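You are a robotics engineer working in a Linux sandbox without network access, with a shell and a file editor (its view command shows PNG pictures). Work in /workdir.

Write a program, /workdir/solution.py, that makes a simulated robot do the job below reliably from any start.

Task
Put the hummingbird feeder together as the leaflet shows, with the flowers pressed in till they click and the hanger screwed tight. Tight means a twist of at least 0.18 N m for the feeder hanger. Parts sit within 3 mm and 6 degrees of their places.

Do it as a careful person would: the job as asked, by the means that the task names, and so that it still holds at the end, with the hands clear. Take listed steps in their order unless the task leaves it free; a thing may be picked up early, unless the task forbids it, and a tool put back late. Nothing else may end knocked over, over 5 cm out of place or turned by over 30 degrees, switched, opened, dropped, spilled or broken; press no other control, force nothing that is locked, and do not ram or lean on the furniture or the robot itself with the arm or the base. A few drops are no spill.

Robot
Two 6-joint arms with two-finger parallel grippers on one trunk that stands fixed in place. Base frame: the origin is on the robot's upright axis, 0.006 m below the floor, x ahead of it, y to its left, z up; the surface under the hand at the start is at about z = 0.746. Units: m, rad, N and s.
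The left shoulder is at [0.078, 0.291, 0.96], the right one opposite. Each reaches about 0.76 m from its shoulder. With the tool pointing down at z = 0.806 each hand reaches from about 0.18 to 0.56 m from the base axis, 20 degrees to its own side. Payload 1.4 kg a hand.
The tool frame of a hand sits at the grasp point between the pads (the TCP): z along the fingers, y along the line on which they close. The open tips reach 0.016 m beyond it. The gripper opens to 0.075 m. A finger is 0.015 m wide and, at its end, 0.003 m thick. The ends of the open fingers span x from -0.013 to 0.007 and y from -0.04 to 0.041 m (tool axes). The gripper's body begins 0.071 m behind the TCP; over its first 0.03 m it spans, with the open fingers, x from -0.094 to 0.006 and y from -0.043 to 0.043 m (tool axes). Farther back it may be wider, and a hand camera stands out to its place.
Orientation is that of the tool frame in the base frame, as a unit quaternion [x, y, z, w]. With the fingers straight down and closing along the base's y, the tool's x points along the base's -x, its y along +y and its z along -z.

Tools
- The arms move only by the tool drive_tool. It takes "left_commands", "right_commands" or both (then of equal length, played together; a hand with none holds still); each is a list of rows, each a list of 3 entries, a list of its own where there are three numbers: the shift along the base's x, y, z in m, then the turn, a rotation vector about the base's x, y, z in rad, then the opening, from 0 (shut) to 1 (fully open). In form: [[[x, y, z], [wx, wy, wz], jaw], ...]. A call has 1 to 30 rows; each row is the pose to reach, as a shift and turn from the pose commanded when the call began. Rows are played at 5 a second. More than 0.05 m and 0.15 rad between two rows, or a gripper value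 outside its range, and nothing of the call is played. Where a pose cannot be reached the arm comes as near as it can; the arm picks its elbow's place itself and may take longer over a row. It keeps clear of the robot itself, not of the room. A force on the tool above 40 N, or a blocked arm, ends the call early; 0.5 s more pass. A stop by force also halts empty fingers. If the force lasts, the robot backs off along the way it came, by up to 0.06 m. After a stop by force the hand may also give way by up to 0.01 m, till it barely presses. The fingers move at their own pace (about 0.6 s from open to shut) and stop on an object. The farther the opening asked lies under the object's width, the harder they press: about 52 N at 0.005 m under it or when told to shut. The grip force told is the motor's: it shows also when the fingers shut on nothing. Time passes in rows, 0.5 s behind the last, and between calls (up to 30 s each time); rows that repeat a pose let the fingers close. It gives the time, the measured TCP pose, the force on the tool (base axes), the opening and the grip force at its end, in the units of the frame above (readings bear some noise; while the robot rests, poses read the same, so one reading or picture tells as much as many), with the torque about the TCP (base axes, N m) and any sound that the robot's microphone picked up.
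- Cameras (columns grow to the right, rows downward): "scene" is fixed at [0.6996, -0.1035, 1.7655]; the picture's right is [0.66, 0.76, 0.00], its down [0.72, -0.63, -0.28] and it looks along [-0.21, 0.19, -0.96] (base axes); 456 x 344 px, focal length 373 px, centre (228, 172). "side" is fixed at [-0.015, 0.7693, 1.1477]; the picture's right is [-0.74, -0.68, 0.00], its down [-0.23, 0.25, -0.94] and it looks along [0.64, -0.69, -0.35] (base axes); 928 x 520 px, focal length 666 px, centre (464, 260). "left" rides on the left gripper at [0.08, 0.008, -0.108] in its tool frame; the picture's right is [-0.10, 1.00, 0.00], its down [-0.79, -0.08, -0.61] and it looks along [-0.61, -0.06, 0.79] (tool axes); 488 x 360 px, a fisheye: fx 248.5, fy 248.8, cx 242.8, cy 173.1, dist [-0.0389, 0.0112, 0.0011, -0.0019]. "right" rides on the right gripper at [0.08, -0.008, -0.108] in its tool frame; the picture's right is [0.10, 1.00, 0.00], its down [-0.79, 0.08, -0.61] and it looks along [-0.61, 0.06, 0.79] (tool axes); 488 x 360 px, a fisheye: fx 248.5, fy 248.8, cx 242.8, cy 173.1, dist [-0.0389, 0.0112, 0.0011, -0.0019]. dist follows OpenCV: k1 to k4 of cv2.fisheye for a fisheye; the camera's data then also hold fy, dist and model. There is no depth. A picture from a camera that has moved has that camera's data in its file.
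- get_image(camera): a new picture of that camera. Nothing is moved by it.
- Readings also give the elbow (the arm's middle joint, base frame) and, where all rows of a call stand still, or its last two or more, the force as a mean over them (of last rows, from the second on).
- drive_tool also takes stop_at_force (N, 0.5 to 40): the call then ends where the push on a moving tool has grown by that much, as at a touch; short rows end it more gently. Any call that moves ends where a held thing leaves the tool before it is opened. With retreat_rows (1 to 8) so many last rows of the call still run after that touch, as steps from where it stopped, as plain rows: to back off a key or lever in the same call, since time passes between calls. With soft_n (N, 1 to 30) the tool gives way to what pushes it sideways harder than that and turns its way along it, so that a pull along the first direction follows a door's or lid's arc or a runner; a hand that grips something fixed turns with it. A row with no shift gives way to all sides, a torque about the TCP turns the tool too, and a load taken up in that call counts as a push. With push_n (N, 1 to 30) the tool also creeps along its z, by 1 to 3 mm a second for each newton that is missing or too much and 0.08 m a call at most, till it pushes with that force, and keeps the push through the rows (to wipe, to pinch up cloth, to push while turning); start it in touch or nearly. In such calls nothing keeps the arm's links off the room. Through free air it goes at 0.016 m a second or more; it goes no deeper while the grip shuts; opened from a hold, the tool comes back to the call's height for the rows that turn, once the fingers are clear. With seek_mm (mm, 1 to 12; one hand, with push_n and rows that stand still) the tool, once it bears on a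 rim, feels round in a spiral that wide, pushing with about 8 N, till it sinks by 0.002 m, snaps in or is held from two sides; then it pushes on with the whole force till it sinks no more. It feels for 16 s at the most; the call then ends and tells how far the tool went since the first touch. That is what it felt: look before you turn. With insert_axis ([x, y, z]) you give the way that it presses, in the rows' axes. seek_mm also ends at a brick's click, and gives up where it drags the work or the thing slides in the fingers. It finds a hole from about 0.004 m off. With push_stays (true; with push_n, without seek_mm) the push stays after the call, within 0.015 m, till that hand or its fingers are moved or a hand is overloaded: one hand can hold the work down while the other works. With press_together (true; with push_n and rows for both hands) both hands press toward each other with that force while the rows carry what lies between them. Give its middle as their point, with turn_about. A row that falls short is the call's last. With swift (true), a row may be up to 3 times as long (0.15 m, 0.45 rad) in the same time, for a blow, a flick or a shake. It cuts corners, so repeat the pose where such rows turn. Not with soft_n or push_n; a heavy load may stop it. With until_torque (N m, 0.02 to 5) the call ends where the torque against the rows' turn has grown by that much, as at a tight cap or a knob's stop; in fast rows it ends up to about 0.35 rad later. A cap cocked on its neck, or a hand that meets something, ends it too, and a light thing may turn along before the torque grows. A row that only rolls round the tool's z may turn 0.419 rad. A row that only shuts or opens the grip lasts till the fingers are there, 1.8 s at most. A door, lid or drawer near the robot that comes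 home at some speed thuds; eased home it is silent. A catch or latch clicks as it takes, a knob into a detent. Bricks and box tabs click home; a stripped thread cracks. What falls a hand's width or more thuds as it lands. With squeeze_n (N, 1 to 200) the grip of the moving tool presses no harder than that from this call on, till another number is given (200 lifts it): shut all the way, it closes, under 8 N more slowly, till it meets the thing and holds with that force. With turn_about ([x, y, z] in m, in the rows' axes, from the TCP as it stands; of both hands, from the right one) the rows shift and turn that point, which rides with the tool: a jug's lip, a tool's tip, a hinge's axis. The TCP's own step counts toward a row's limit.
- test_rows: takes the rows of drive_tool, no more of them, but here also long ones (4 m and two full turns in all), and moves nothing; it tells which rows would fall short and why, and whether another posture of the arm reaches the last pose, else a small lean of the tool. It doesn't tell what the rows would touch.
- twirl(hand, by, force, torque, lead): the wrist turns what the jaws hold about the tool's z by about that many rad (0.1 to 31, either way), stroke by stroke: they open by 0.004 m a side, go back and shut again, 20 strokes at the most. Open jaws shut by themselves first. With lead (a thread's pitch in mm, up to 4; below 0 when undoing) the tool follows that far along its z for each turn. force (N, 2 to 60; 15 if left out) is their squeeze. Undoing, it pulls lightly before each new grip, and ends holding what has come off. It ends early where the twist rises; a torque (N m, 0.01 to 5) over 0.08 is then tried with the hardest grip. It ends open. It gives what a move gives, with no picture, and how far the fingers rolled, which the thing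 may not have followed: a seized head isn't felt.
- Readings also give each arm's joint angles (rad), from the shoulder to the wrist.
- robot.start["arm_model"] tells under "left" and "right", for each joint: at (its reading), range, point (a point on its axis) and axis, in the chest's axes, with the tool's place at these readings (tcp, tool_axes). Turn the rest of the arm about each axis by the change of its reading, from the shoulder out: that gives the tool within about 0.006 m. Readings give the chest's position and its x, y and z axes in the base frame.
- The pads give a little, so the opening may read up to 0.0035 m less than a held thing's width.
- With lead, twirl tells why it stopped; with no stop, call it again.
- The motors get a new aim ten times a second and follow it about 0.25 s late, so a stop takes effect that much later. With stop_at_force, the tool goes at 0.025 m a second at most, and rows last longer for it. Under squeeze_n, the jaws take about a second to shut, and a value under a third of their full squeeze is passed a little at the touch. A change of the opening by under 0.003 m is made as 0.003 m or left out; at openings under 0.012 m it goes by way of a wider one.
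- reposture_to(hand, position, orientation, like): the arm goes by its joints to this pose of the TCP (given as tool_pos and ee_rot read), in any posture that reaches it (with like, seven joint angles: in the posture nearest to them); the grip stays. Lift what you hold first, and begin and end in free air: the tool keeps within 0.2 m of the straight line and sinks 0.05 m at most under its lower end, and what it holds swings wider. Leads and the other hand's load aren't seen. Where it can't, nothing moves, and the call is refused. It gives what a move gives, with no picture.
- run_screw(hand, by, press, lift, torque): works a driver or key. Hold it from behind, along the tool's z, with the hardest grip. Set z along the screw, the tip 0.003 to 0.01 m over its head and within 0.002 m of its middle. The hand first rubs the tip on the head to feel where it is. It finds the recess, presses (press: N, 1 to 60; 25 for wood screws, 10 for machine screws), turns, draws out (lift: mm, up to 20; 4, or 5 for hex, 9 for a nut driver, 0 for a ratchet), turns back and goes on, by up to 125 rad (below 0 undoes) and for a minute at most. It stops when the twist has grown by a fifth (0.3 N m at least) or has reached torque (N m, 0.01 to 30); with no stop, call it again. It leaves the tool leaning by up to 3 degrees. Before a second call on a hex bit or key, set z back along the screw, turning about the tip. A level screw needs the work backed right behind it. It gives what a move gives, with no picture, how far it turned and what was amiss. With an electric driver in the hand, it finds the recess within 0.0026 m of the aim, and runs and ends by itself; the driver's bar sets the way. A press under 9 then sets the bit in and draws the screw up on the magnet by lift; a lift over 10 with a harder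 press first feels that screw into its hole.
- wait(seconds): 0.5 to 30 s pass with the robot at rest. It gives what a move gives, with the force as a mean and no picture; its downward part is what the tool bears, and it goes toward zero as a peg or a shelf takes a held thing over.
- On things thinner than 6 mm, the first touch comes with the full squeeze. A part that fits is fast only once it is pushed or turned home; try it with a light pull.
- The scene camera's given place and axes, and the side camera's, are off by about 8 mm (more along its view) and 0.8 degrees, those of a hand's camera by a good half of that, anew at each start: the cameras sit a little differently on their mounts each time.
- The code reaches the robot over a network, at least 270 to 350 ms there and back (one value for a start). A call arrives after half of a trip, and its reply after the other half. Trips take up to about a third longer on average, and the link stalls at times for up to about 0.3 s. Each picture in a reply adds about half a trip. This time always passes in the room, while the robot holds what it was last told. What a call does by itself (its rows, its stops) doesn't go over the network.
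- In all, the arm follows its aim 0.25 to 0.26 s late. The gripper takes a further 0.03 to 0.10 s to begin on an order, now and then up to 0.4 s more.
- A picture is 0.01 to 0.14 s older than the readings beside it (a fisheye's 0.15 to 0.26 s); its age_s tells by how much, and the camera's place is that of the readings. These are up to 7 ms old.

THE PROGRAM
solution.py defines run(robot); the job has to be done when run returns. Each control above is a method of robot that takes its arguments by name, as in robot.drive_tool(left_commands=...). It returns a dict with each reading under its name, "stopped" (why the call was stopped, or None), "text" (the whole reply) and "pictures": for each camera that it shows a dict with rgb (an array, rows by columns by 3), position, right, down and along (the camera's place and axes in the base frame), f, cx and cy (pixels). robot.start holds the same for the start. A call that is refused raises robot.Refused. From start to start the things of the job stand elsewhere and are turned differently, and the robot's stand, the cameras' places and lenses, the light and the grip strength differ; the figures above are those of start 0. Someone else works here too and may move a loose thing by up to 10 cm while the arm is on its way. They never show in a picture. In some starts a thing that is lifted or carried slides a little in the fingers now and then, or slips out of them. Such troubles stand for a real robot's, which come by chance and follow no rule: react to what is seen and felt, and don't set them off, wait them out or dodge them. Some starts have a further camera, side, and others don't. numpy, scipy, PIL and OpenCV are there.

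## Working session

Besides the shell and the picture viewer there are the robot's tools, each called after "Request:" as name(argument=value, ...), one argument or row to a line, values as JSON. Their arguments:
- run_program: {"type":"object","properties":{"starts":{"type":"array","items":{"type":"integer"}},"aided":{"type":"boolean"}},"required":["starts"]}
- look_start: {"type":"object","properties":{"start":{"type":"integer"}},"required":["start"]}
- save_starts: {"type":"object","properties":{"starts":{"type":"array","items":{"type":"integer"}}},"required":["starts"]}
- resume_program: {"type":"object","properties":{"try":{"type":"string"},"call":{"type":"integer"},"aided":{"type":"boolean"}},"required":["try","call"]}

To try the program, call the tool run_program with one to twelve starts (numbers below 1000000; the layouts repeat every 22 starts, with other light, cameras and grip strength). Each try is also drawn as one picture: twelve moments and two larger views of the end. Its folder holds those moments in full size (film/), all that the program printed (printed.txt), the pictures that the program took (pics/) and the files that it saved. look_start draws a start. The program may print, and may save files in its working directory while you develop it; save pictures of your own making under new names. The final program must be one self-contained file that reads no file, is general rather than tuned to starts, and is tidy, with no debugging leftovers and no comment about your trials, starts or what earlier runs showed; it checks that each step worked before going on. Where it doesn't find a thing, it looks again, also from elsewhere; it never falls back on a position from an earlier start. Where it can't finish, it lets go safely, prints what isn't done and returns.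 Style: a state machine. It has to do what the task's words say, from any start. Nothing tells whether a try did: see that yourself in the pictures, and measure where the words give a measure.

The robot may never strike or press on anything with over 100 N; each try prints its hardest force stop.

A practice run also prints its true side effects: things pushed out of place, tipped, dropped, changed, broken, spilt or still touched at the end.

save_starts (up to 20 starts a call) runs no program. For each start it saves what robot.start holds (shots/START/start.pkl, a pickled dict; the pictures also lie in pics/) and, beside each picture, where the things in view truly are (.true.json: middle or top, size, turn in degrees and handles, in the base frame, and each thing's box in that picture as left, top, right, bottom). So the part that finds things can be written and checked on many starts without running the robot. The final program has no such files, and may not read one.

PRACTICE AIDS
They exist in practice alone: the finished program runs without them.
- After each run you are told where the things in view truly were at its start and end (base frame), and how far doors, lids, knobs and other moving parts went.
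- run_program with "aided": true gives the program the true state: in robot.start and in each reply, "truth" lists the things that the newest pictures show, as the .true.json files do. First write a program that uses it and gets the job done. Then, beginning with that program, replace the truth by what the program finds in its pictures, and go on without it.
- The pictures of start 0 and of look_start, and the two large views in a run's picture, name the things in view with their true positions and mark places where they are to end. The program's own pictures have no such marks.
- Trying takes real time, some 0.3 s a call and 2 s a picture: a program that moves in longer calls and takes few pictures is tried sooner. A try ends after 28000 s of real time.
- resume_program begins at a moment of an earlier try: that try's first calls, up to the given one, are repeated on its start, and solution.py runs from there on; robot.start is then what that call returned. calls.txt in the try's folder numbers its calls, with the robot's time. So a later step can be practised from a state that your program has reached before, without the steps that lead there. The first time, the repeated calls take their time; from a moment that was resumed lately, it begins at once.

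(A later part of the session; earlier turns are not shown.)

Request:
run_program(
  starts=[64,108,78,122,46,68,130,139,61,80,96,34],
  aided=true,
)

```text
start 64: the program ran to its end; ended at 1096 s after 715 calls; force stops 0; side effects: none; picture: runs/030_start64/film.png
truly, at the start (base frame, m): feeder dish middle [0.421, -0.169, 0.787], turned -43.0 degrees; feeder cover middle [0.713, -0.215, 0.762], turned -164.0 degrees; ant guard middle [0.533, -0.269, 0.755], turned -146.0 degrees; feeder flower middle [0.45, -0.382, 0.758], turned 110.0 degrees; feeder flower middle [0.261, -0.339, 0.758], turned 77.0 degrees; feeder flower middle [0.287, -0.244, 0.758], turned 178.0 degrees; feeder flower middle [0.527, -0.499, 0.758], turned 16.0 degrees; feeder flower middle [0.32, -0.376, 0.758], turned -62.0 degrees; feeder hanger middle [0.173, -0.428, 0.756], turned -165.0 degrees
truly, at the end (base frame, m): feeder dish middle [0.421, -0.169, 0.787], turned -43.0 degrees; feeder cover middle [0.683, -0.243, 0.762], turned -161.0 degrees; ant guard middle [0.533, -0.269, 0.755], turned -146.0 degrees; feeder flower middle [0.45, -0.382, 0.758], turned 110.0 degrees; feeder flower middle [0.261, -0.339, 0.758], turned 77.0 degrees; feeder flower middle [0.287, -0.244, 0.758], turned 178.0 degrees; feeder flower middle [0.527, -0.499, 0.758], turned 16.0 degrees; feeder flower middle [0.32, -0.376, 0.758], turned -62.0 degrees; feeder hanger middle [0.173, -0.428, 0.756], turned -165.0 degrees
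grasp: the cover is not between the fingers
grasp: the cover is not between the fingers
grasp: the cover is not between the fingers
grasp: the cover is not between the fingers
grasp: the cover is not between the fingers
grasp: the cover is not between the fingers
grasp: the cover is not between the fingers
grasp: the cover is not between the fingers
grasp: the cover is not between the fingers
grasp: the cover is not between the fingers
grasp: the cover is not between the fingers
grasp: the cover is not between the fingers
grasp: the cover is not between the fingers
grasp: the cover is not between the fingers
grasp: the cover is not between the fingers
grasp: the cover is not between the fingers
grasp: the cover is not between the fingers
grasp: the cover is not between the fingers
grasp: the cover is not between the fingers
grasp: the cover is not between the fingers
grasp: the cover is not between the fingers
grasp: the cover is not between the fingers
grasp: the cover is not between the fingers
grasp: the cover is not between the fingers
grasp: the cover is not between the fingers
Not done: cover, flower, ant guard, hanger

start 108: the program ran to its end; ended at 814 s after 401 calls; force stops 0; side effects: none; picture: runs/030_start108/film.png
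truly, at the start (base frame, m): feeder dish middle [0.421, -0.169, 0.785], turned -43.0 degrees; feeder cover middle [0.713, -0.215, 0.76], turned -164.0 degrees; ant guard middle [0.533, -0.269, 0.753], turned -146.0 degrees; feeder flower middle [0.45, -0.382, 0.756], turned 110.0 degrees; feeder flower middle [0.261, -0.338, 0.756], turned 77.0 degrees; feeder flower middle [0.287, -0.244, 0.756], turned 178.0 degrees; feeder flower middle [0.527, -0.499, 0.756], turned 16.0 degrees; feeder flower middle [0.321, -0.376, 0.756], turned -62.0 degrees; feeder hanger middle [0.173, -0.428, 0.754], turned -165.0 degrees
truly, at the end (base frame, m): feeder dish middle [0.415, -0.17, 0.785], turned -43.0 degrees; feeder cover middle [0.416, -0.171, 0.783], turned -169.0 degrees; ant guard middle [0.415, -0.17, 0.807], turned -137.0 degrees; feeder flower middle [0.411, -0.215, 0.779], turned 155.0 degrees; feeder flower middle [0.457, -0.19, 0.779], turned 167.0 degrees; feeder flower middle [0.446, -0.138, 0.779], turned 148.0 degrees; feeder flower middle [0.394, -0.131, 0.779], turned 31.0 degrees; feeder flower middle [0.372, -0.179, 0.779], turned -34.0 degrees; feeder hanger middle [0.173, -0.428, 0.754], turned -165.0 degrees
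approach: the hanger is not where it was
Not done: hanger

start 78: the program ran to its end; ended at 879 s after 445 calls; force stops 0; side effects: none; picture: runs/030_start78/film.png
truly, at the start (base frame, m): feeder dish middle [0.685, 0.126, 0.79], turned -5.0 degrees; feeder cover middle [0.489, 0.373, 0.765], turned -136.0 degrees; ant guard middle [0.518, 0.099, 0.757], turned -79.0 degrees; feeder flower middle [0.41, 0.121, 0.761], turned -156.0 degrees; feeder flower middle [0.724, -0.211, 0.761], turned 90.0 degrees; feeder flower middle [0.583, -0.004, 0.761], turned 111.0 degrees; feeder flower middle [0.42, -0.314, 0.761], turned -95.0 degrees; feeder flower middle [0.362, 0.009, 0.761], turned -116.0 degrees; feeder hanger middle [0.621, -0.079, 0.759], turned -14.0 degrees
truly, at the end (base frame, m): feeder dish middle [0.314, -0.146, 0.79], turned -69.0 degrees; feeder cover middle [0.314, -0.145, 0.788], turned 117.0 degrees; ant guard middle [0.314, -0.146, 0.811], turned -126.0 degrees; feeder flower middle [0.294, -0.105, 0.784], turned 149.0 degrees; feeder flower middle [0.27, -0.152, 0.784], turned 71.0 degrees; feeder flower middle [0.307, -0.19, 0.784], turned 120.0 degrees; feeder flower middle [0.354, -0.166, 0.784], turned -89.0 degrees; feeder flower middle [0.346, -0.114, 0.784], turned -155.0 degrees; feeder hanger middle [0.314, -0.146, 0.856], turned 45.0 degrees
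The feeder is put together.

start 122: the program ran to its end; ended at 870 s after 442 calls; force stops 0; side effects: none; picture: runs/030_start122/film.png
truly, at the start (base frame, m): feeder dish middle [0.685, 0.126, 0.771], turned -5.0 degrees; feeder cover middle [0.489, 0.373, 0.746], turned -136.0 degrees; ant guard middle [0.518, 0.099, 0.738], turned -79.0 degrees; feeder flower middle [0.41, 0.121, 0.742], turned -156.0 degrees; feeder flower middle [0.724, -0.211, 0.742], turned 90.0 degrees; feeder flower middle [0.583, -0.004, 0.742], turned 111.0 degrees; feeder flower middle [0.42, -0.314, 0.742], turned -95.0 degrees; feeder flower middle [0.362, 0.009, 0.742], turned -116.0 degrees; feeder hanger middle [0.621, -0.079, 0.74], turned -14.0 degrees
truly, at the end (base frame, m): feeder dish middle [0.31, -0.132, 0.771], turned -77.0 degrees; feeder cover middle [0.31, -0.132, 0.769], turned 117.0 degrees; ant guard middle [0.31, -0.132, 0.792], turned -136.0 degrees; feeder flower middle [0.289, -0.092, 0.765], turned 148.0 degrees; feeder flower middle [0.265, -0.139, 0.765], turned 122.0 degrees; feeder flower middle [0.303, -0.176, 0.765], turned 112.0 degrees; feeder flower middle [0.35, -0.152, 0.765], turned -92.0 degrees; feeder flower middle [0.342, -0.1, 0.765], turned -159.0 degrees; feeder hanger middle [0.31, -0.132, 0.837], turned 20.0 degrees
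The feeder is put together.

start 46: the program ran to its end; ended at 488 s after 265 calls; force stops 0; side effects: none; picture: runs/030_start46/film.png
truly, at the start (base frame, m): feeder dish middle [0.49, -0.049, 0.788], turned 84.0 degrees; feeder cover middle [0.557, 0.22, 0.763], turned -96.0 degrees; ant guard middle [0.575, -0.434, 0.755], turned 156.0 degrees; feeder flower middle [0.518, -0.185, 0.759], turned -111.0 degrees; feeder flower middle [0.434, -0.416, 0.759], turned 87.0 degrees; feeder flower middle [0.744, -0.135, 0.759], turned -86.0 degrees; feeder flower middle [0.361, -0.205, 0.759], turned -26.0 degrees; feeder flower middle [0.746, -0.068, 0.759], turned -141.0 degrees; feeder hanger middle [0.599, -0.282, 0.757], turned -10.0 degrees
truly, at the end (base frame, m): feeder dish middle [0.344, -0.03, 0.788], turned 100.0 degrees; feeder cover middle [0.344, -0.029, 0.786], turned -132.0 degrees; ant guard middle [0.575, -0.434, 0.755], turned 156.0 degrees; feeder flower middle [0.314, -0.063, 0.782], turned 24.0 degrees; feeder flower middle [0.434, -0.416, 0.759], turned 87.0 degrees; feeder flower middle [0.303, -0.011, 0.782], turned -86.0 degrees; feeder flower middle [0.349, 0.016, 0.782], turned 3.0 degrees; feeder flower middle [0.745, -0.068, 0.759], turned -140.0 degrees; feeder hanger middle [0.599, -0.282, 0.757], turned -10.0 degrees
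set_down: no free place for the flower
set_down: no free place for the flower
set_down: no free place for the flower
set_down: no free place for the flower
set_down: no free place for the flower
set_down: no free place for the flower
set_down: no free place for the flower
set_down: no free place for the flower
set_down: no free place for the flower
set_down: no free place for the flower
set_down: no free place for the flower
set_down: no free place for the flower
set_down: no free place for the flower
set_down: no free place for the flower
set_down: no free place for the flower
set_down: no free place for the flower
set_down: no free place for the flower
set_down: no free place for the flower
set_down: no free place for the flower
set_down: no free place for the flower
set_down: no free place for the flower
set_down: no free place for the flower
set_down: no free place for the flower
set_down: no free place for the flower
set_down: no free place for the flower
Not done: flower, ant guard, hanger

start 68: the program ran to its end; ended at 872 s after 478 calls; force stops 0; side effects: none; picture: runs/030_start68/film.png
truly, at the start (base frame, m): feeder dish middle [0.49, -0.049, 0.778], turned 84.0 degrees; feeder cover middle [0.557, 0.22, 0.753], turned -96.0 degrees; ant guard middle [0.575, -0.434, 0.746], turned 156.0 degrees; feeder flower middle [0.518, -0.185, 0.749], turned -112.0 degrees; feeder flower middle [0.433, -0.416, 0.749], turned 87.0 degrees; feeder flower middle [0.744, -0.135, 0.749], turned -86.0 degrees; feeder flower middle [0.361, -0.205, 0.749], turned -26.0 degrees; feeder flower middle [0.746, -0.068, 0.749], turned -141.0 degrees; feeder hanger middle [0.598, -0.282, 0.747], turned -10.0 degrees
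truly, at the end (base frame, m): feeder dish middle [0.338, -0.043, 0.778], turned 71.0 degrees; feeder cover middle [0.338, -0.043, 0.776], turned -161.0 degrees; ant guard middle [0.338, -0.043, 0.8], turned -176.0 degrees; feeder flower middle [0.296, -0.058, 0.772], turned 136.0 degrees; feeder flower middle [0.381, -0.056, 0.772], turned 122.0 degrees; feeder flower middle [0.311, -0.007, 0.772], turned -115.0 degrees; feeder flower middle [0.364, -0.006, 0.772], turned -23.0 degrees; feeder flower middle [0.339, -0.088, 0.772], turned -129.0 degrees; feeder hanger middle [0.338, -0.043, 0.844], turned 56.0 degrees
The feeder is put together.

start 130: the program ran to its end; ended at 490 s after 289 calls; force stops 0; side effects: none; picture: runs/030_start130/film.png
truly, at the start (base frame, m): feeder dish middle [0.417, 0.178, 0.776], turned 2.0 degrees; feeder cover middle [0.656, 0.352, 0.751], turned -119.0 degrees; ant guard middle [0.567, 0.186, 0.744], turned -101.0 degrees; feeder flower middle [0.588, 0.048, 0.747], turned 155.0 degrees; feeder flower middle [0.424, -0.055, 0.747], turned 122.0 degrees; feeder flower middle [0.375, 0.03, 0.747], turned -137.0 degrees; feeder flower middle [0.725, 0.02, 0.747], turned 61.0 degrees; feeder flower middle [0.492, -0.039, 0.747], turned -17.0 degrees; feeder hanger middle [0.425, -0.18, 0.745], turned -120.0 degrees
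truly, at the end (base frame, m): feeder dish middle [0.417, 0.177, 0.776], turned 2.0 degrees; feeder cover middle [0.418, 0.177, 0.774], turned -141.0 degrees; ant guard middle [0.567, 0.186, 0.744], turned -101.0 degrees; feeder flower middle [0.38, 0.201, 0.771], turned 177.0 degrees; feeder flower middle [0.433, 0.135, 0.771], turned 137.0 degrees; feeder flower middle [0.463, 0.179, 0.771], turned -107.0 degrees; feeder flower middle [0.725, 0.02, 0.747], turned 58.0 degrees; feeder flower middle [0.382, 0.149, 0.771], turned 12.0 degrees; feeder hanger middle [0.425, -0.18, 0.745], turned -120.0 degrees
set_down: no free place for the flower
set_down: no free place for the flower
set_down: no free place for the flower
set_down: no free place for the flower
set_down: no free place for the flower
set_down: no free place for the flower
set_down: no free place for the flower
set_down: no free place for the flower
set_down: no free place for the flower
set_down: no free place for the flower
set_down: no free place for the flower
set_down: no free place for the flower
set_down: no free place for the flower
set_down: no free place for the flower
set_down: no free place for the flower
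set_down: no free place for the flower
set_down: no free place for the flower
set_down: no free place for the flower
set_down: no free place for the flower
set_down: no free place for the flower
set_down: no free place for the flower
set_down: no free place for the flower
set_down: no free place for the flower
set_down: no free place for the flower
set_down: no free place for the flower
Not done: flower, ant guard, hanger

start 139: the program ran to its end; ended at 828 s after 447 calls; force stops 0; side effects: none; picture: runs/030_start139/film.png
truly, at the start (base frame, m): feeder dish middle [0.377, 0.112, 0.785], turned -43.0 degrees; feeder cover middle [0.724, 0.317, 0.76], turned 100.0 degrees; ant guard middle [0.491, -0.278, 0.753], turned -126.0 degrees; feeder flower middle [0.59, -0.196, 0.756], turned -84.0 degrees; feeder flower middle [0.578, -0.125, 0.756], turned -60.0 degrees; feeder flower middle [0.546, 0.118, 0.756], turned -73.0 degrees; feeder flower middle [0.364, -0.078, 0.756], turned 40.0 degrees; feeder flower middle [0.435, -0.061, 0.756], turned 163.0 degrees; feeder hanger middle [0.655, 0.01, 0.754], turned 48.0 degrees
truly, at the end (base frame, m): feeder dish middle [0.367, 0.112, 0.785], turned -77.0 degrees; feeder cover middle [0.367, 0.111, 0.783], turned 31.0 degrees; ant guard middle [0.366, 0.112, 0.807], turned -88.0 degrees; feeder flower middle [0.322, 0.115, 0.78], turned -80.0 degrees; feeder flower middle [0.405, 0.134, 0.78], turned -67.0 degrees; feeder flower middle [0.357, 0.155, 0.78], turned -91.0 degrees; feeder flower middle [0.4, 0.082, 0.78], turned 19.0 degrees; feeder flower middle [0.349, 0.07, 0.78], turned 100.0 degrees; feeder hanger middle [0.367, 0.112, 0.852], turned 95.0 degrees
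The feeder is put together.

start 61: the program ran to its end; ended at 783 s after 410 calls; force stops 0; side effects: none; picture: runs/030_start61/film.png
truly, at the start (base frame, m): feeder dish middle [0.563, 0.186, 0.789], turned -30.0 degrees; feeder cover middle [0.419, 0.447, 0.764], turned -113.0 degrees; ant guard middle [0.622, -0.023, 0.756], turned -77.0 degrees; feeder flower middle [0.407, 0.056, 0.76], turned 144.0 degrees; feeder flower middle [0.398, 0.171, 0.76], turned 140.0 degrees; feeder flower middle [0.376, 0.268, 0.76], turned -106.0 degrees; feeder flower middle [0.299, 0.199, 0.76], turned -27.0 degrees; feeder flower middle [0.638, -0.242, 0.76], turned 25.0 degrees; feeder hanger middle [0.445, -0.184, 0.758], turned 126.0 degrees
truly, at the end (base frame, m): feeder dish middle [0.3, -0.032, 0.789], turned -122.0 degrees; feeder cover middle [0.299, -0.033, 0.787], turned 128.0 degrees; ant guard middle [0.299, -0.032, 0.81], turned -93.0 degrees; feeder flower middle [0.257, -0.048, 0.783], turned 52.0 degrees; feeder flower middle [0.272, 0.003, 0.783], turned 63.0 degrees; feeder flower middle [0.301, -0.078, 0.783], turned 146.0 degrees; feeder flower middle [0.324, 0.005, 0.783], turned -75.0 degrees; feeder flower middle [0.342, -0.045, 0.783], turned 21.0 degrees; feeder hanger middle [0.3, -0.032, 0.855], turned 138.0 degrees
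The feeder is put together.

start 80: the program ran to its end; ended at 762 s after 395 calls; force stops 0; side effects: none; picture: runs/030_start80/film.png
truly, at the start (base frame, m): feeder dish middle [0.421, 0.16, 0.783], turned -107.0 degrees; feeder cover middle [0.558, 0.37, 0.758], turned -74.0 degrees; ant guard middle [0.59, 0.0, 0.751], turned 169.0 degrees; feeder flower middle [0.329, -0.178, 0.754], turned 128.0 degrees; feeder flower middle [0.516, -0.157, 0.754], turned -64.0 degrees; feeder flower middle [0.421, -0.151, 0.754], turned 31.0 degrees; feeder flower middle [0.348, -0.118, 0.754], turned -50.0 degrees; feeder flower middle [0.547, -0.213, 0.754], turned 85.0 degrees; feeder hanger middle [0.345, -0.03, 0.752], turned -67.0 degrees
truly, at the end (base frame, m): feeder dish middle [0.415, 0.156, 0.783], turned -148.0 degrees; feeder cover middle [0.416, 0.156, 0.781], turned -146.0 degrees; ant guard middle [0.416, 0.155, 0.804], turned 142.0 degrees; feeder flower middle [0.378, 0.131, 0.777], turned 105.0 degrees; feeder flower middle [0.461, 0.154, 0.777], turned -60.0 degrees; feeder flower middle [0.38, 0.183, 0.777], turned 6.0 degrees; feeder flower middle [0.428, 0.112, 0.777], turned -43.0 degrees; feeder flower middle [0.431, 0.198, 0.777], turned 90.0 degrees; feeder hanger middle [0.415, 0.156, 0.849], turned -77.0 degrees
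The feeder is put together.

start 96: the program ran to its end; ended at 876 s after 442 calls; force stops 0; side effects: none; picture: runs/030_start96/film.png
truly, at the start (base frame, m): feeder dish middle [0.469, -0.039, 0.787], turned 60.0 degrees; feeder cover middle [0.534, 0.217, 0.762], turned -106.0 degrees; ant guard middle [0.52, -0.228, 0.754], turned -26.0 degrees; feeder flower middle [0.452, -0.383, 0.758], turned -19.0 degrees; feeder flower middle [0.577, -0.358, 0.758], turned -104.0 degrees; feeder flower middle [0.603, -0.233, 0.758], turned 158.0 degrees; feeder flower middle [0.686, -0.284, 0.758], turned -123.0 degrees; feeder flower middle [0.692, -0.177, 0.758], turned -32.0 degrees; feeder hanger middle [0.554, -0.428, 0.756], turned 169.0 degrees
truly, at the end (base frame, m): feeder dish middle [0.337, -0.036, 0.787], turned 61.0 degrees; feeder cover middle [0.337, -0.036, 0.785], turned -155.0 degrees; ant guard middle [0.337, -0.036, 0.808], turned -9.0 degrees; feeder flower middle [0.306, -0.004, 0.781], turned 121.0 degrees; feeder flower middle [0.381, -0.045, 0.781], turned -74.0 degrees; feeder flower middle [0.358, 0.003, 0.781], turned -169.0 degrees; feeder flower middle [0.296, -0.055, 0.781], turned -79.0 degrees; feeder flower middle [0.342, -0.081, 0.781], turned 13.0 degrees; feeder hanger middle [0.337, -0.036, 0.853], turned -134.0 degrees
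grasp: the flower is not between the fingers
The feeder is put together.

start 34: the program ran to its end; ended at 872 s after 464 calls; force stops 0; side effects: none; picture: runs/030_start34/film.png
truly, at the start (base frame, m): feeder dish middle [0.395, 0.573, 0.783], turned 40.0 degrees; feeder cover middle [0.081, 0.61, 0.758], turned -91.0 degrees; ant guard middle [0.296, 0.436, 0.751], turned -34.0 degrees; feeder flower middle [0.204, 0.376, 0.754], turned -111.0 degrees; feeder flower middle [0.661, 0.363, 0.754], turned 135.0 degrees; feeder flower middle [0.415, 0.41, 0.754], turned 156.0 degrees; feeder flower middle [0.519, 0.075, 0.754], turned -50.0 degrees; feeder flower middle [0.25, 0.262, 0.754], turned -71.0 degrees; feeder hanger middle [0.495, 0.384, 0.752], turned 31.0 degrees
truly, at the end (base frame, m): feeder dish middle [0.297, 0.596, 0.783], turned 23.0 degrees; feeder cover middle [0.297, 0.596, 0.781], turned -155.0 degrees; ant guard middle [0.296, 0.596, 0.805], turned -49.0 degrees; feeder flower middle [0.319, 0.635, 0.777], turned -95.0 degrees; feeder flower middle [0.266, 0.629, 0.777], turned 119.0 degrees; feeder flower middle [0.256, 0.577, 0.777], turned 169.0 degrees; feeder flower middle [0.302, 0.551, 0.777], turned 42.0 degrees; feeder flower middle [0.341, 0.587, 0.777], turned 36.0 degrees; feeder hanger middle [0.297, 0.596, 0.849], turned -159.0 degrees
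The feeder is put together.
```

```bash
cd /workdir; cat src/g_plan.py src/h_rig.py
```

```text
# ---------------------------------------------------------------------------
# Planning grasps and regrasps
#
# In a proper grasp the fingers close on a level line across a part's axis.  Pitch and tilt
# are angles about that line, so the grasp keeps their difference, its lean.
# ---------------------------------------------------------------------------
# Where a part is held: how high on its axis, how wide it is there, and that point's tool x and z.
Grip = namedtuple("Grip", "height width ahead depth")


def grips_in_mm(table):
    return {shape: Grip(*np.multiply(grip, MM)) for shape, grip in table.items()}


GRIPS = grips_in_mm({DISH: (66, 10, 0, 9), COVER: (24, 31, 0, 7), FLOWER: (21.5, 24, 0, 9.5),
                     GUARD: (12, 48, 0, 10), HANGER: (11.5, 28, 0, 8)})
FOOT_GRIPS = grips_in_mm({FLOWER: (12.3, 24, -4, 6.5), GUARD: (4, 48, -2, 7)})        # from the underside
STUD_GRIP = Grip(77.5 * MM, 5 * MM, 2 * MM, 11.5 * MM)
RAKE_GRIP = Grip(0, 0, 2 * MM, 9.5 * MM)
# Tilts (degrees) at which a part may be let go over the table, and the tilts it then settles at.
RELEASES = {DISH: {0: 0}, COVER: {0: 0}, FLOWER: {0: 0, 75: 75, 90: 75, 100: 75},
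            GUARD: {0: 0, 10: 0, 25: 0, 90: 90, 100: 90}, HANGER: {0: 0, 15: 0, 20: 0, 25: 0, 100: 100}}
YAWS = np.arange(-180, 180, 15) * DEG
PITCHES = np.arange(-40, 61, 5) * DEG
REGRASP_COST = 4.0
HOVER = 0.05


class Hold(namedtuple("Hold", "point yaw pitch tilt grip roll cost arm gap", defaults=(0.0, 0.0, None, 0.0))):
    """A way to hold a part: the point between the fingers, the tool's angles and the part's tilt."""

    @property
    def tool(self):
        axes = tool_axes(self.yaw, self.pitch, self.roll)
        return pose(self.point - axes @ [self.grip.ahead, 0, self.grip.depth], axes)

    @property
    def opening(self):
        return self.grip.width + self.gap

    @property
    def grasp(self):
        return self.arm, round((self.pitch - self.tilt) / (5 * DEG)) % 72

    def dearer(self, cost):
        return self._replace(cost=self.cost + cost)


def tilt_along(at, yaw):
    """A part's tilt, positive where its foot points along the yaw."""
    return np.arctan2(-at[0, 2] * np.cos(yaw) - at[1, 2] * np.sin(yaw), at[2, 2])


def over(value, limit, scale):
    return (np.maximum(value - limit, 0) / scale)**2


class Planner:
    """Finds the cheapest chain of grasps that brings one part to where it is wanted."""

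    def __init__(self, world, part):
        self.world, self.part, self.shape = world, part, part.shape
        self.tight, self.roomy = Relief(world, 2.5 * MM, part), Relief(world, 8 * MM, part)
        rod_covered = self.shape is DISH and any(guard.holder for guard in world.all(GUARD))
        self.grip = STUD_GRIP if rod_covered else GRIPS[self.shape]
        self.next = {}           # grasp -> (cost to the end, hold in which it is let go, whether that is the goal)

    def hold(self, at, yaw, pitch):
        tilt = tilt_along(at, yaw)
        from_foot = self.shape in FOOT_GRIPS and abs(wrap(pitch - tilt)) > 100 * DEG
        grip = FOOT_GRIPS[self.shape] if from_foot else self.grip
        return Hold(at[:3, 3] + at[:3, 2] * grip.height, yaw, pitch, tilt, grip)

    def holds(self, at, yaws=YAWS, pitches=PITCHES):
        """The ways in which the arms can hold the part at this pose."""
        return self.rate([self.hold(at, yaw, pitch) for yaw in yaws for pitch in pitches])

    def rate(self, holds):
        """Keeps the holds that are within reach and clear, each with its arm, finger gap and cost."""
        tools = np.reshape([hold.tool for hold in holds], (-1, 4, 4))
        rooms, elbows = {}, {}
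        for arm in self.world.arms.values():
            joints, room = arm.posture(np.array([tools, pose(EZ * HOVER) @ tools]))
            rooms[arm], elbows[arm] = np.minimum(room[0], room[1] + 0.04), joints[..., 2].min(0)
        some = np.flatnonzero(np.maximum(*rooms.values()) > 0.01)
        crowding, gaps = np.full(len(holds), np.inf), np.zeros(len(holds))
        for cost, relief, gap in ((0, self.roomy, 20 * MM), (1, self.tight, 16 * MM), (2.5, self.tight, 9 * MM)):
            clear = relief.clearance(tools[some], gripper_at(GRIPS[self.shape].width + gap).points) > 1.5 * MM
            crowding[some[clear]], gaps[some[clear]], some = cost, gap, some[~clear]
        rated = []
        for arm, room in rooms.items():
            for i in np.flatnonzero((room > 0.01) & (crowding < np.inf)):
                hold, bearing = holds[i], arm.kinematics.bearing(holds[i].point)
                if arm.keeps_apart(tools[i]):
                    eyes = apply(tools[i], arm.mount[:3, 3]) + np.outer([0, HOVER], EZ)
                    blind = PLATFORM.hides(hold.point, eyes, 4 * MM).any()
                    cost = (crowding[i] + 4 * blind + 0.1 / (room[i] + 0.04) + 0.25 * wrap(hold.yaw - bearing)**2
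                            + ((hold.pitch - 8 * DEG) / (45 * DEG))**4
                            + over(0.9, elbows[arm][i], 0.25) + over(0.62, elbows[arm][i], 0.08)
                            + 1.5 * sum(norm((tools[i] - tool) * [1, 1, 1, 10]) < 0.5 for tool in self.part.failures))
                    rated.append(hold._replace(arm=arm, gap=gaps[i]).dearer(cost))
        return rated

    @cached_property
    def spots(self):
        """Some free places on the table, each the roomiest of its neighbourhood."""
        places = self.world.table_places()
        room = self.tight.room(places)
        worth = (np.minimum(room, self.shape.extent + 0.07) - 0.2 * np.abs(self.world.reach(places) - 0.35)
                 - 0.06 * norm(places - self.world.middle(self.world.one(DISH))[:2], axis=1))
        worth[room < self.shape.radius + (0.06 if self.shape is HANGER else 0.02)] = -1
        spots = []
        while len(spots) < 10 and worth.max() > -1:
            spots.append(places[worth.argmax()])
            worth[norm(places - spots[-1], axis=1) < 0.09] = -1
        return spots

    def offer(self, hold, cost, final):
        if cost < self.next.get(hold.grasp, (np.inf,))[0]:
            self.next[hold.grasp] = cost, hold, final

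    def cost_from(self, hold):
        return hold.cost + self.next.get(hold.grasp, (np.inf,))[0]

    def add_goals(self, holds):
        for hold in holds:
            self.offer(hold, hold.cost, True)

    def add_regrasps(self):
        """Adds the ways that put the part down on the table and take it up again."""
        releases = {sign * a: sign * b for a, b in RELEASES[self.shape].items() for sign in (1, -1)}
        stops = []
        for tilt, rest in releases.items():
            at = self.shape.resting((0, 0), self.world.table + 3 * MM * (tilt != rest), tilt * DEG, -np.pi / 2)
            holds = [self.hold(at, 0, pitch) for pitch in PITCHES]
            for hold in self.rate([hold._replace(point=np.array([*spot, hold.point[2]]), yaw=yaw)
                                   for spot in self.spots for yaw in YAWS for hold in holds]):
                heading = round(hold.yaw / DEG + 180 * (rest < 0)) % 360 if rest else None
                stops.append((hold, (*hold.point[:2], heading), abs(tilt - rest)))
        for _ in range(3):
            onward = {}
            for hold, place, fall in stops:
                if not fall:
                    onward[place] = min(onward.get(place, np.inf), self.cost_from(hold))
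            for hold, place, fall in stops:
                self.offer(hold, hold.cost + REGRASP_COST + (fall / 15)**2 + onward.get(place, np.inf), False)

    def best_pick(self):
        """The best proper grasp of the part where it lies, or None."""
        at = self.world.pose(self.part)
        heading = np.arctan2(at[1, 2], at[0, 2])
        holds = self.holds(at, YAWS if abs(at[2, 2]) > 0.98 else [heading, heading + np.pi])
        if min(map(self.cost_from, holds), default=0) > REGRASP_COST + 1:
            self.add_regrasps()
        return min((hold for hold in holds if self.cost_from(hold) < np.inf), key=self.cost_from, default=None)

    def best_release(self, held):
        """For a part in the hand: the hold in which to let it go, or None, and whether that is the goal."""
        if self.cost_from(held._replace(cost=0)) > REGRASP_COST + 1:
            self.add_regrasps()
        return self.next.get(held.grasp, (0, None, False))[1:]

    def pinches(self):
        """All the ways to get the part between the fingers, proper or not, the cheapest first."""
        world, at, grip = self.world, self.world.pose(self.part), GRIPS[self.shape]
        grip = grip._replace(height={FLOWER: 15 * MM, GUARD: 8 * MM, HANGER: 9 * MM}.get(self.shape, grip.height))
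        centre = apply(at, EZ * grip.height)
        bearing = min(world.arms.values(), key=lambda arm: arm.kinematics.distance(centre)).kinematics.bearing(centre)
        rolls = {FLOWER: (0, 20, 28, 36, 44), GUARD: (0, 8, 15)}.get(self.shape, (0,))
        angles = {*product(range(-180, 180, 15), range(-40, 60, 10), [0]),
                  *product((0, -8, 8, -20, 20), [20, 35, 45, *range(50, 70, 2)], {*rolls, *np.negative(rolls)})}
        holds = self.rate([
            Hold(centre + EZ * rise * MM, bearing + swing * DEG, pitch * DEG, 0,
                 grip._replace(depth=grip.depth + short * MM), roll * DEG, rise / 4 + short / 2 + (roll / 40)**2)
            for (swing, pitch, roll), rise, short in product(angles, (0, 2, 4), (0, 3))])
        for hold in sorted(holds, key=lambda hold: hold.cost):
            fingers = apply(inv(at) @ hold.tool, gripper_at(hold.opening - 4 * MM).points)
            if all(hull.distance(fingers).min() > 0 for hull in self.shape.screens):
                yield hold

    def best_drop(self, pick, height, within):
        """The hold that sets a part down on a free place as it was picked, held so high over the table."""
        kinematics, places = pick.arm.kinematics, self.world.table_places()[::3]
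        reach, way = kinematics.distance(places), norm(places - self.world.middle(self.part)[:2], axis=1)
        room = np.minimum(self.tight.room(places) - self.shape.extent * (2 if self.shape is HANGER else 1), 0.07)
        cost = over(reach, 0.4, 0.1) + over(0.3, reach, 0.05) - room / 0.02 + way / 0.2
        drops = self.rate([
            pick._replace(point=np.r_[places[i], self.world.table + height], cost=cost[i],
                          yaw=kinematics.bearing(places[i]) + swing * DEG)
            for i in sorted(np.flatnonzero((room > 0.01) & (reach < within)), key=cost.item)[:400]
            for swing in (0, -40, 40)])
        return min((drop for drop in drops if drop.arm is pick.arm), key=lambda hold: hold.cost, default=None)

    def best_haul(self):
        """For a part beyond a proper grasp: a pinch with which it can be brought to a better place."""
        at = self.world.pose(self.part)
        foot = apply(at, self.shape.points)[:, 2].min()
        for pick in islice(self.pinches(), 10):
            if self.best_drop(pick, pick.point[2] - foot, max(self.world.reach(pick.point) - 0.05, 0.45)):
                return pick
        return None

    def best_rake(self):
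        """For a part at the very end of the reach: the fingertips laid flat over its top, to draw it nearer."""
        points = apply(self.world.pose(self.part), self.shape.points)
        top = points[points[:, 2] > points[:, 2].max() - 2 * MM].mean(0) + EZ * 4 * MM
        ways = product(self.world.arms.values(), range(58, 76, 2), (-75, 75)) if self.world.reach(top) > 0.64 else []
        holds = self.rate([Hold(top, arm.kinematics.bearing(top), pitch * DEG, 0, RAKE_GRIP, roll * DEG, 8)
                           for arm, pitch, roll in ways])
        return min(holds, key=lambda hold: hold.cost, default=None)


# ---------------------------------------------------------------------------
# Moving and looking
# ---------------------------------------------------------------------------
FULL_OPENING = 75 * MM
GENTLE_SQUEEZE, FULL_SQUEEZE = 22, 200


class Setback(Exception):
    """A step did not work."""


class Servo:
    """Turns wanted joint readings into rows, allowing for the joints' friction and softness."""

    SLACK = np.array([2.0, 6.5, 2.5, 4.5, 4.0, 4.0]) * 1e-3      # rad by which a joint trails
    GIVE = 1 / np.array([80, 80, 80, 10, 10, 10])                # rad for each N m
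    WEIGHTS = np.repeat([1, 0.2], 3)                             # of a miss in place and of one in angle

    def __init__(self, arm):
        self.arm, self.kinematics = arm, arm.kinematics
        self.opening, self.trim = FULL_OPENING, np.zeros(6)
        self.restart()

    def restart(self):
        """Takes the measured pose as the commanded one, till the next few moves tell better."""
        self.moves = 0
        self.command, self.aim = self.arm.reading, self.kinematics.solve(self.arm.reading)[0]
        self.lag, self.push = np.zeros(6), 0.0

    def commands(self, path, push):
        """The poses to command for a path, none farther from the last than a row can go."""
        commands = [self.command]
        for joints, self.push in zip(path, np.linspace(self.push, push, len(path) + 1)[1:]):
            self.lag = np.clip(self.lag + 2 * (joints - self.aim), -self.SLACK, self.SLACK)
            self.aim, last = joints, commands[-1]
            strain = -self.push * self.GIVE * self.kinematics.jacobian(joints)[2]
            step = step_to(last, self.kinematics.chain(joints + self.lag + self.trim + strain)[0])
            count = int(max(norm(step[:3]) / 0.048, norm(step[3:]) / 0.145)) + 1
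            commands += [moved(last, step * (i + 1) / count) for i in range(count)]
        return commands[1:]

    def rows(self, commands):
        steps, self.command = [step_to(self.command, command) for command in commands], commands[-1]
        jaw = float(np.clip(self.opening / FULL_OPENING, 0, 1))
        return [[step[:3].tolist(), step[3:].tolist(), jaw] for step in steps]

    def correct(self):
        """Learns from where a move through free air has ended."""
        self.moves += 1
        miss = step_to(self.kinematics.chain(self.aim)[0], self.arm.reading)
        if self.moves <= 3:
            self.command = moved(self.command, miss / (self.moves + 0.5))
        else:
            rows = self.WEIGHTS[:, None] * self.kinematics.jacobian(self.aim)
            turns = np.linalg.pinv(rows, 0.025) @ (self.WEIGHTS * miss)      # none along a stretched arm
            self.trim = np.clip(self.trim - turns * min(0.25, 0.004 / np.abs(turns).max()), -0.04, 0.04)


class Rig:
    """Drives the arms and takes pictures, and keeps the world up to date."""

    def __init__(self, robot):
        self.robot, self.world = robot, World(robot.start)
        self.servos = {arm: Servo(arm) for arm in self.world.arms.values()}
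        self.sounds = []

    def call(self, control, **arguments):
        try:
            reply = getattr(self.robot, control)(**arguments)
        except self.robot.Refused as refusal:
            raise Setback(f"{control} was refused: {refusal}") from refusal
        if control != "get_image":
            self.world.read(reply)
        if reply.get("heard"):
            self.sounds.append(str(reply["heard"]))
        return reply

    def picture(self, camera):
        picture = Picture(camera, self.call("get_image", camera=camera)["pictures"][camera])
        if camera in HANDS:
            arm = self.world.arms[camera]
            arm.reading = picture.given @ inv(arm.given_mount)
        self.world.aim(picture)
        return picture

    def look(self, arm, *loose):
        """Learns from a hand's picture; the parts named may have shifted a little."""
        world, picture = self.world, self.picture(arm.name)
        fits = world.see(picture)
        for part in (part for part in loose if part in fits and not fits[part].good):
            held = part.holder is arm
            shift = spread_of([4, 1.5, 4], [4, 15, 8], arm.tool[:3, :3]) if held else spread_of([6, 6, 1], [1, 1, 6])
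            fit = world.match(picture, part, shift)
            if fit.good:
                world.loosen(part, shift)
                world.accept(part, fit)
                fits[part] = fit
        return fits

    def scout(self, camera):
        return Scout(self.world, self.picture(camera)).update()

    def drive(self, arm, commands, **options):
        reply = self.call("drive_tool", **{arm.name + "_commands": self.servos[arm].rows(commands)}, **options)
        if reply["stopped"]:
            self.servos[arm].restart()
            raise Setback(reply["stopped"])
        return reply

    def follow(self, arm, path, push=0.0, free=True):
        """Drives through joint readings, a row for each, while the downward push (N) changes evenly."""
        commands = self.servos[arm].commands(path, push)
        for i in range(0, len(commands), 30):
            self.drive(arm, commands[i:i + 30])
        if free and norm(arm.force) < 4:
            self.servos[arm].correct()
        elif free and self.held_up(arm) > 8 * MM:
            raise Setback(f"the {arm.name} hand has come down on something")

    def held_up(self, arm):
        """How far something beneath the hand keeps it above its aim."""
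        return (arm.force[2] > 3) * step_to(arm.kinematics.chain(self.servos[arm].aim)[0], arm.reading)[2]

    def bear_down(self, arm, push):
        self.follow(arm, [self.servos[arm].aim] * 4, push, free=False)

    def open(self, arm, opening):
        self.servos[arm].opening = min(opening, FULL_OPENING)
        for _ in range(3):
            self.drive(arm, [self.servos[arm].command])
            if abs(arm.width - self.servos[arm].opening) < 2 * MM:
                break

    def shut(self, arm):
        """Shuts the fingers gently, and then firmly."""
        self.servos[arm].opening = 0.0
        for _ in range(3):
            reply = self.drive(arm, [self.servos[arm].command] * 3, squeeze_n=GENTLE_SQUEEZE)
            if reply[arm.name + "_grasp_force"] > 0.6 * GENTLE_SQUEEZE:
                break
        self.drive(arm, [self.servos[arm].command] * 2, squeeze_n=FULL_SQUEEZE)

    def glide(self, arm, tool, pace=0.008, **options):
        """Goes straight to a true pose, by at most the pace in a row."""
        kinematics = arm.kinematics
        origin = kinematics.chain(self.servos[arm].aim)[0]
        step = step_to(origin, arm.reading_for(tool))
        count = int(1.5 * max(norm(step[:3]) / pace, norm(step[3:]) / 0.1)) + 2
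        shares = (1 - np.cos(np.linspace(0, np.pi, count + 1)[1:])) / 2
        return self.follow(arm, kinematics.solve(np.array([moved(origin, step * s) for s in shares]))[0], **options)

    def settle(self, arm, tool, tolerance=1.0 * MM, tries=5):
        """Glides to a pose and corrects the place till it is within the tolerance (twice that in height)."""
        for _ in range(tries):
            self.glide(arm, tool, 0.005)
            if norm(step_to(arm.tool, tool)[:3] * [1, 1, 0.5]) < tolerance:
                break

    def feel_in(self, arm, tool):
        """Lowers a part past the rim that it meets at this pose; if it catches, it circles under a light push."""
        centre = moved(tool, -EZ * 2.2 * MM)
        self.glide(arm, moved(tool, -EZ * 5 * MM), 0.003, free=False)
        for radius in (0, 4, -5, 6, -7, 8, None):
            miss = step_to(tool, arm.tool)[:3]
            if miss[2] < -3.5 * MM or radius is None:
                return miss[2] < -3.5 * MM
            centre = moved(centre, np.clip(-0.5 * miss, -2 * MM, 2 * MM) * [1, 1, 0])
            shifts = [*circle(abs(radius), 0, 10 if radius else 2)[::-1 if radius < 0 else 1], np.zeros(3)]
            self.follow(arm, [arm.joints_for(moved(centre, shift)) for shift in shifts], 2.3, free=False)

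    def load_points(self, arm):
        """Points on the gripper and on what it carries, in the tool frame."""
        points = [gripper_at(round(width, 3)).points for width in {arm.width, max(arm.width, self.servos[arm].opening)}]
        for part in self.world.parts:
            if part.rides_on(arm):
                points.append(apply(inv(arm.tool) @ self.world.pose(part), [np.zeros(3), *part.shape.points]))
        return np.vstack(points)

    def headroom(self, arm, tool):
        """How far the gripper and its load would be over what lies beneath them."""
        return Relief(self.world, 0).clearance(tool[None], self.load_points(arm))[0]

    def raised(self, arm, tool, height):
        """Joint readings for the tool lifted to that height, drawn in or tipped up as needed."""
        ahead = rot(EZ * arm.kinematics.bearing(tool[:3, 3]))
        rise = max(height - tool[2, 3], 0)
        stretch = max(arm.kinematics.distance(tool[:3, 3]) - 0.6, 0)
        tool = moved(tool, -ahead[:, 0] * min(stretch, 2 * rise))
        changes = sorted(((inward, tip) for inward in np.arange(-0.06, 0.2, 0.02) for tip in np.arange(0, 1.2, 0.15)),
                         key=lambda c: abs(c[0]) + 0.15 * c[1])
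        joints, room = arm.posture(np.array([moved(tool, np.r_[EZ * rise - inward * ahead[:, 0], -tip * ahead[:, 1]])
                                             for inward, tip in changes]))
        return joints[(room > min(0.03, rise)).argmax()]

    def route(self, arm, tool):
        """Joint readings along the lowest clear way, up, across and down, to a true pose."""
        goal, room = arm.posture(tool)
        if room < -0.06:
            raise Setback(f"the {arm.name} arm cannot reach there")
        tight, roomy, points = Relief(self.world, 1.5 * MM), Relief(self.world, 14 * MM), self.load_points(arm)
        ends = tight.clearance(np.array([arm.tool, tool]), points)
        for order, height in product(range(3), min(arm.tool[2, 3], tool[2, 3]) + np.arange(0, 0.3, 0.02)):
            up, down = self.raised(arm, arm.tool, height), self.raised(arm, tool, height)
            corners = [arm.joints, up, (up, np.r_[up[0], down[1:]], np.r_[down[0], up[1:]])[order], down, goal]
            joints = [arm.joints]
            for a, b in zip(corners, corners[1:]):
                steps = np.array([arm.kinematics.jacobian(q) @ (b - a) for q in np.linspace(a, b, 4)])
                count = max(norm(steps[:, :3], axis=1).max() / 0.035, norm(steps[:, 3:], axis=1).max() / 0.125)
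                joints += list(np.linspace(a, b, 4 * int(count + 0.9) + 1)[1:])
            tools = np.array([arm.stand @ arm.kinematics.chain(q + arm.errors[Arm.OFFSET])[0] for q in joints])
            away = np.array([norm(tools[:, :2, 3] - end[:2, 3], axis=1)
                             + 0.05 * norm(tools[:, :3, :3] - end[:3, :3], axis=(1, 2)) for end in tools[[0, -1]]])
            ends = np.minimum(ends, tight.clearance(tools[[0, -1]], points))
            wanted = np.minimum(0.025, (ends[:, None] - 3 * MM + 0.2 * away).min(0))
            if ((tight.clearance(tools, points) > wanted).all()
                    and (roomy.clearance(tools[away.min(0) > 0.09], points) > 0).all()):
                return joints[4:-1:4] + joints[-2:-1] + [arm.joints_for(tool)] * 2
        raise Setback(f"no clear way for the {arm.name} arm")

    def travel(self, arm, tool):
        """Brings the other arm out of the way, and this one to a true pose."""
        self.park(self.world.arms[OTHER[arm.name]])
        self.follow(arm, self.route(arm, tool))

    def rise(self, arm, by):
        """Goes straight up, as far as the arm can go of this distance."""
        heights = np.arange(by, 0, -0.005)
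        room = arm.posture(np.array([moved(arm.tool, EZ * height) for height in heights]))[1]
        self.glide(arm, moved(arm.tool, EZ * heights[(room > -0.04).argmax() if room.max() > -0.04 else -1]))

    def park(self, arm):
        """Folds the arm, turned as far outward as the wall allows."""
        tools = [pose(arm.kinematics.base + rot(EZ * bearing) @ [0.2, 0, 0.07], tool_axes(bearing, 22 * DEG))
                 for bearing in np.array([36, 24, 12, 0]) * DEG * arm.side]
        if all(norm((tool - arm.tool)[:3, 3]) > 0.04 for tool in tools):
            clear = (tool for tool in tools if all((at - tool[:3, 3]) @ way > 0.15 for at, way in self.world.walls()))
            self.follow(arm, self.route(arm, next(clear, tools[-1])))

    def view(self, place, arms, distance=0.2, swing=0.0):
        """Points a hand camera at a place from about this distance, and scouts its picture."""
        relief, views = Relief(self.world, 20 * MM), []
        for arm, far, side, rise in product(arms, (0, 0.04, 0.08, 0.14, 0.2), (0, -0.5, 0.5), range(25, 80, 9)):
            bearing = arm.kinematics.bearing(place)
            yaw = bearing + swing + side
            eye = place - (distance + far) * tool_axes(yaw, (90 - rise) * DEG)[:, 2]
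            axes = tool_axes(yaw, (67 - rise) * DEG)
            tool = pose(eye - axes @ arm.mount[:3, 3], axes)
            joints, room = arm.posture(tool)
            if room > 0.08 and joints[2] > 0.9 and arm.keeps_apart(tool) and tool[2, 3] > relief.table + 0.085:
                cost = far / 0.04 + 2 * abs(side) + abs(rise - 52) / 12 + 3 * arm.kinematics.distance(place)
                views.append((cost, arm, tool))
        for _, arm, tool in sorted(views, key=lambda view: view[0]):
            if relief.clearance(tool[None], self.load_points(arm))[0] > 0.04:
                if not any(part.holder is arm for part in self.world.parts):
                    self.servos[arm].opening = FULL_OPENING
                self.travel(arm, tool)
                return self.scout(arm.name)
        return None
```

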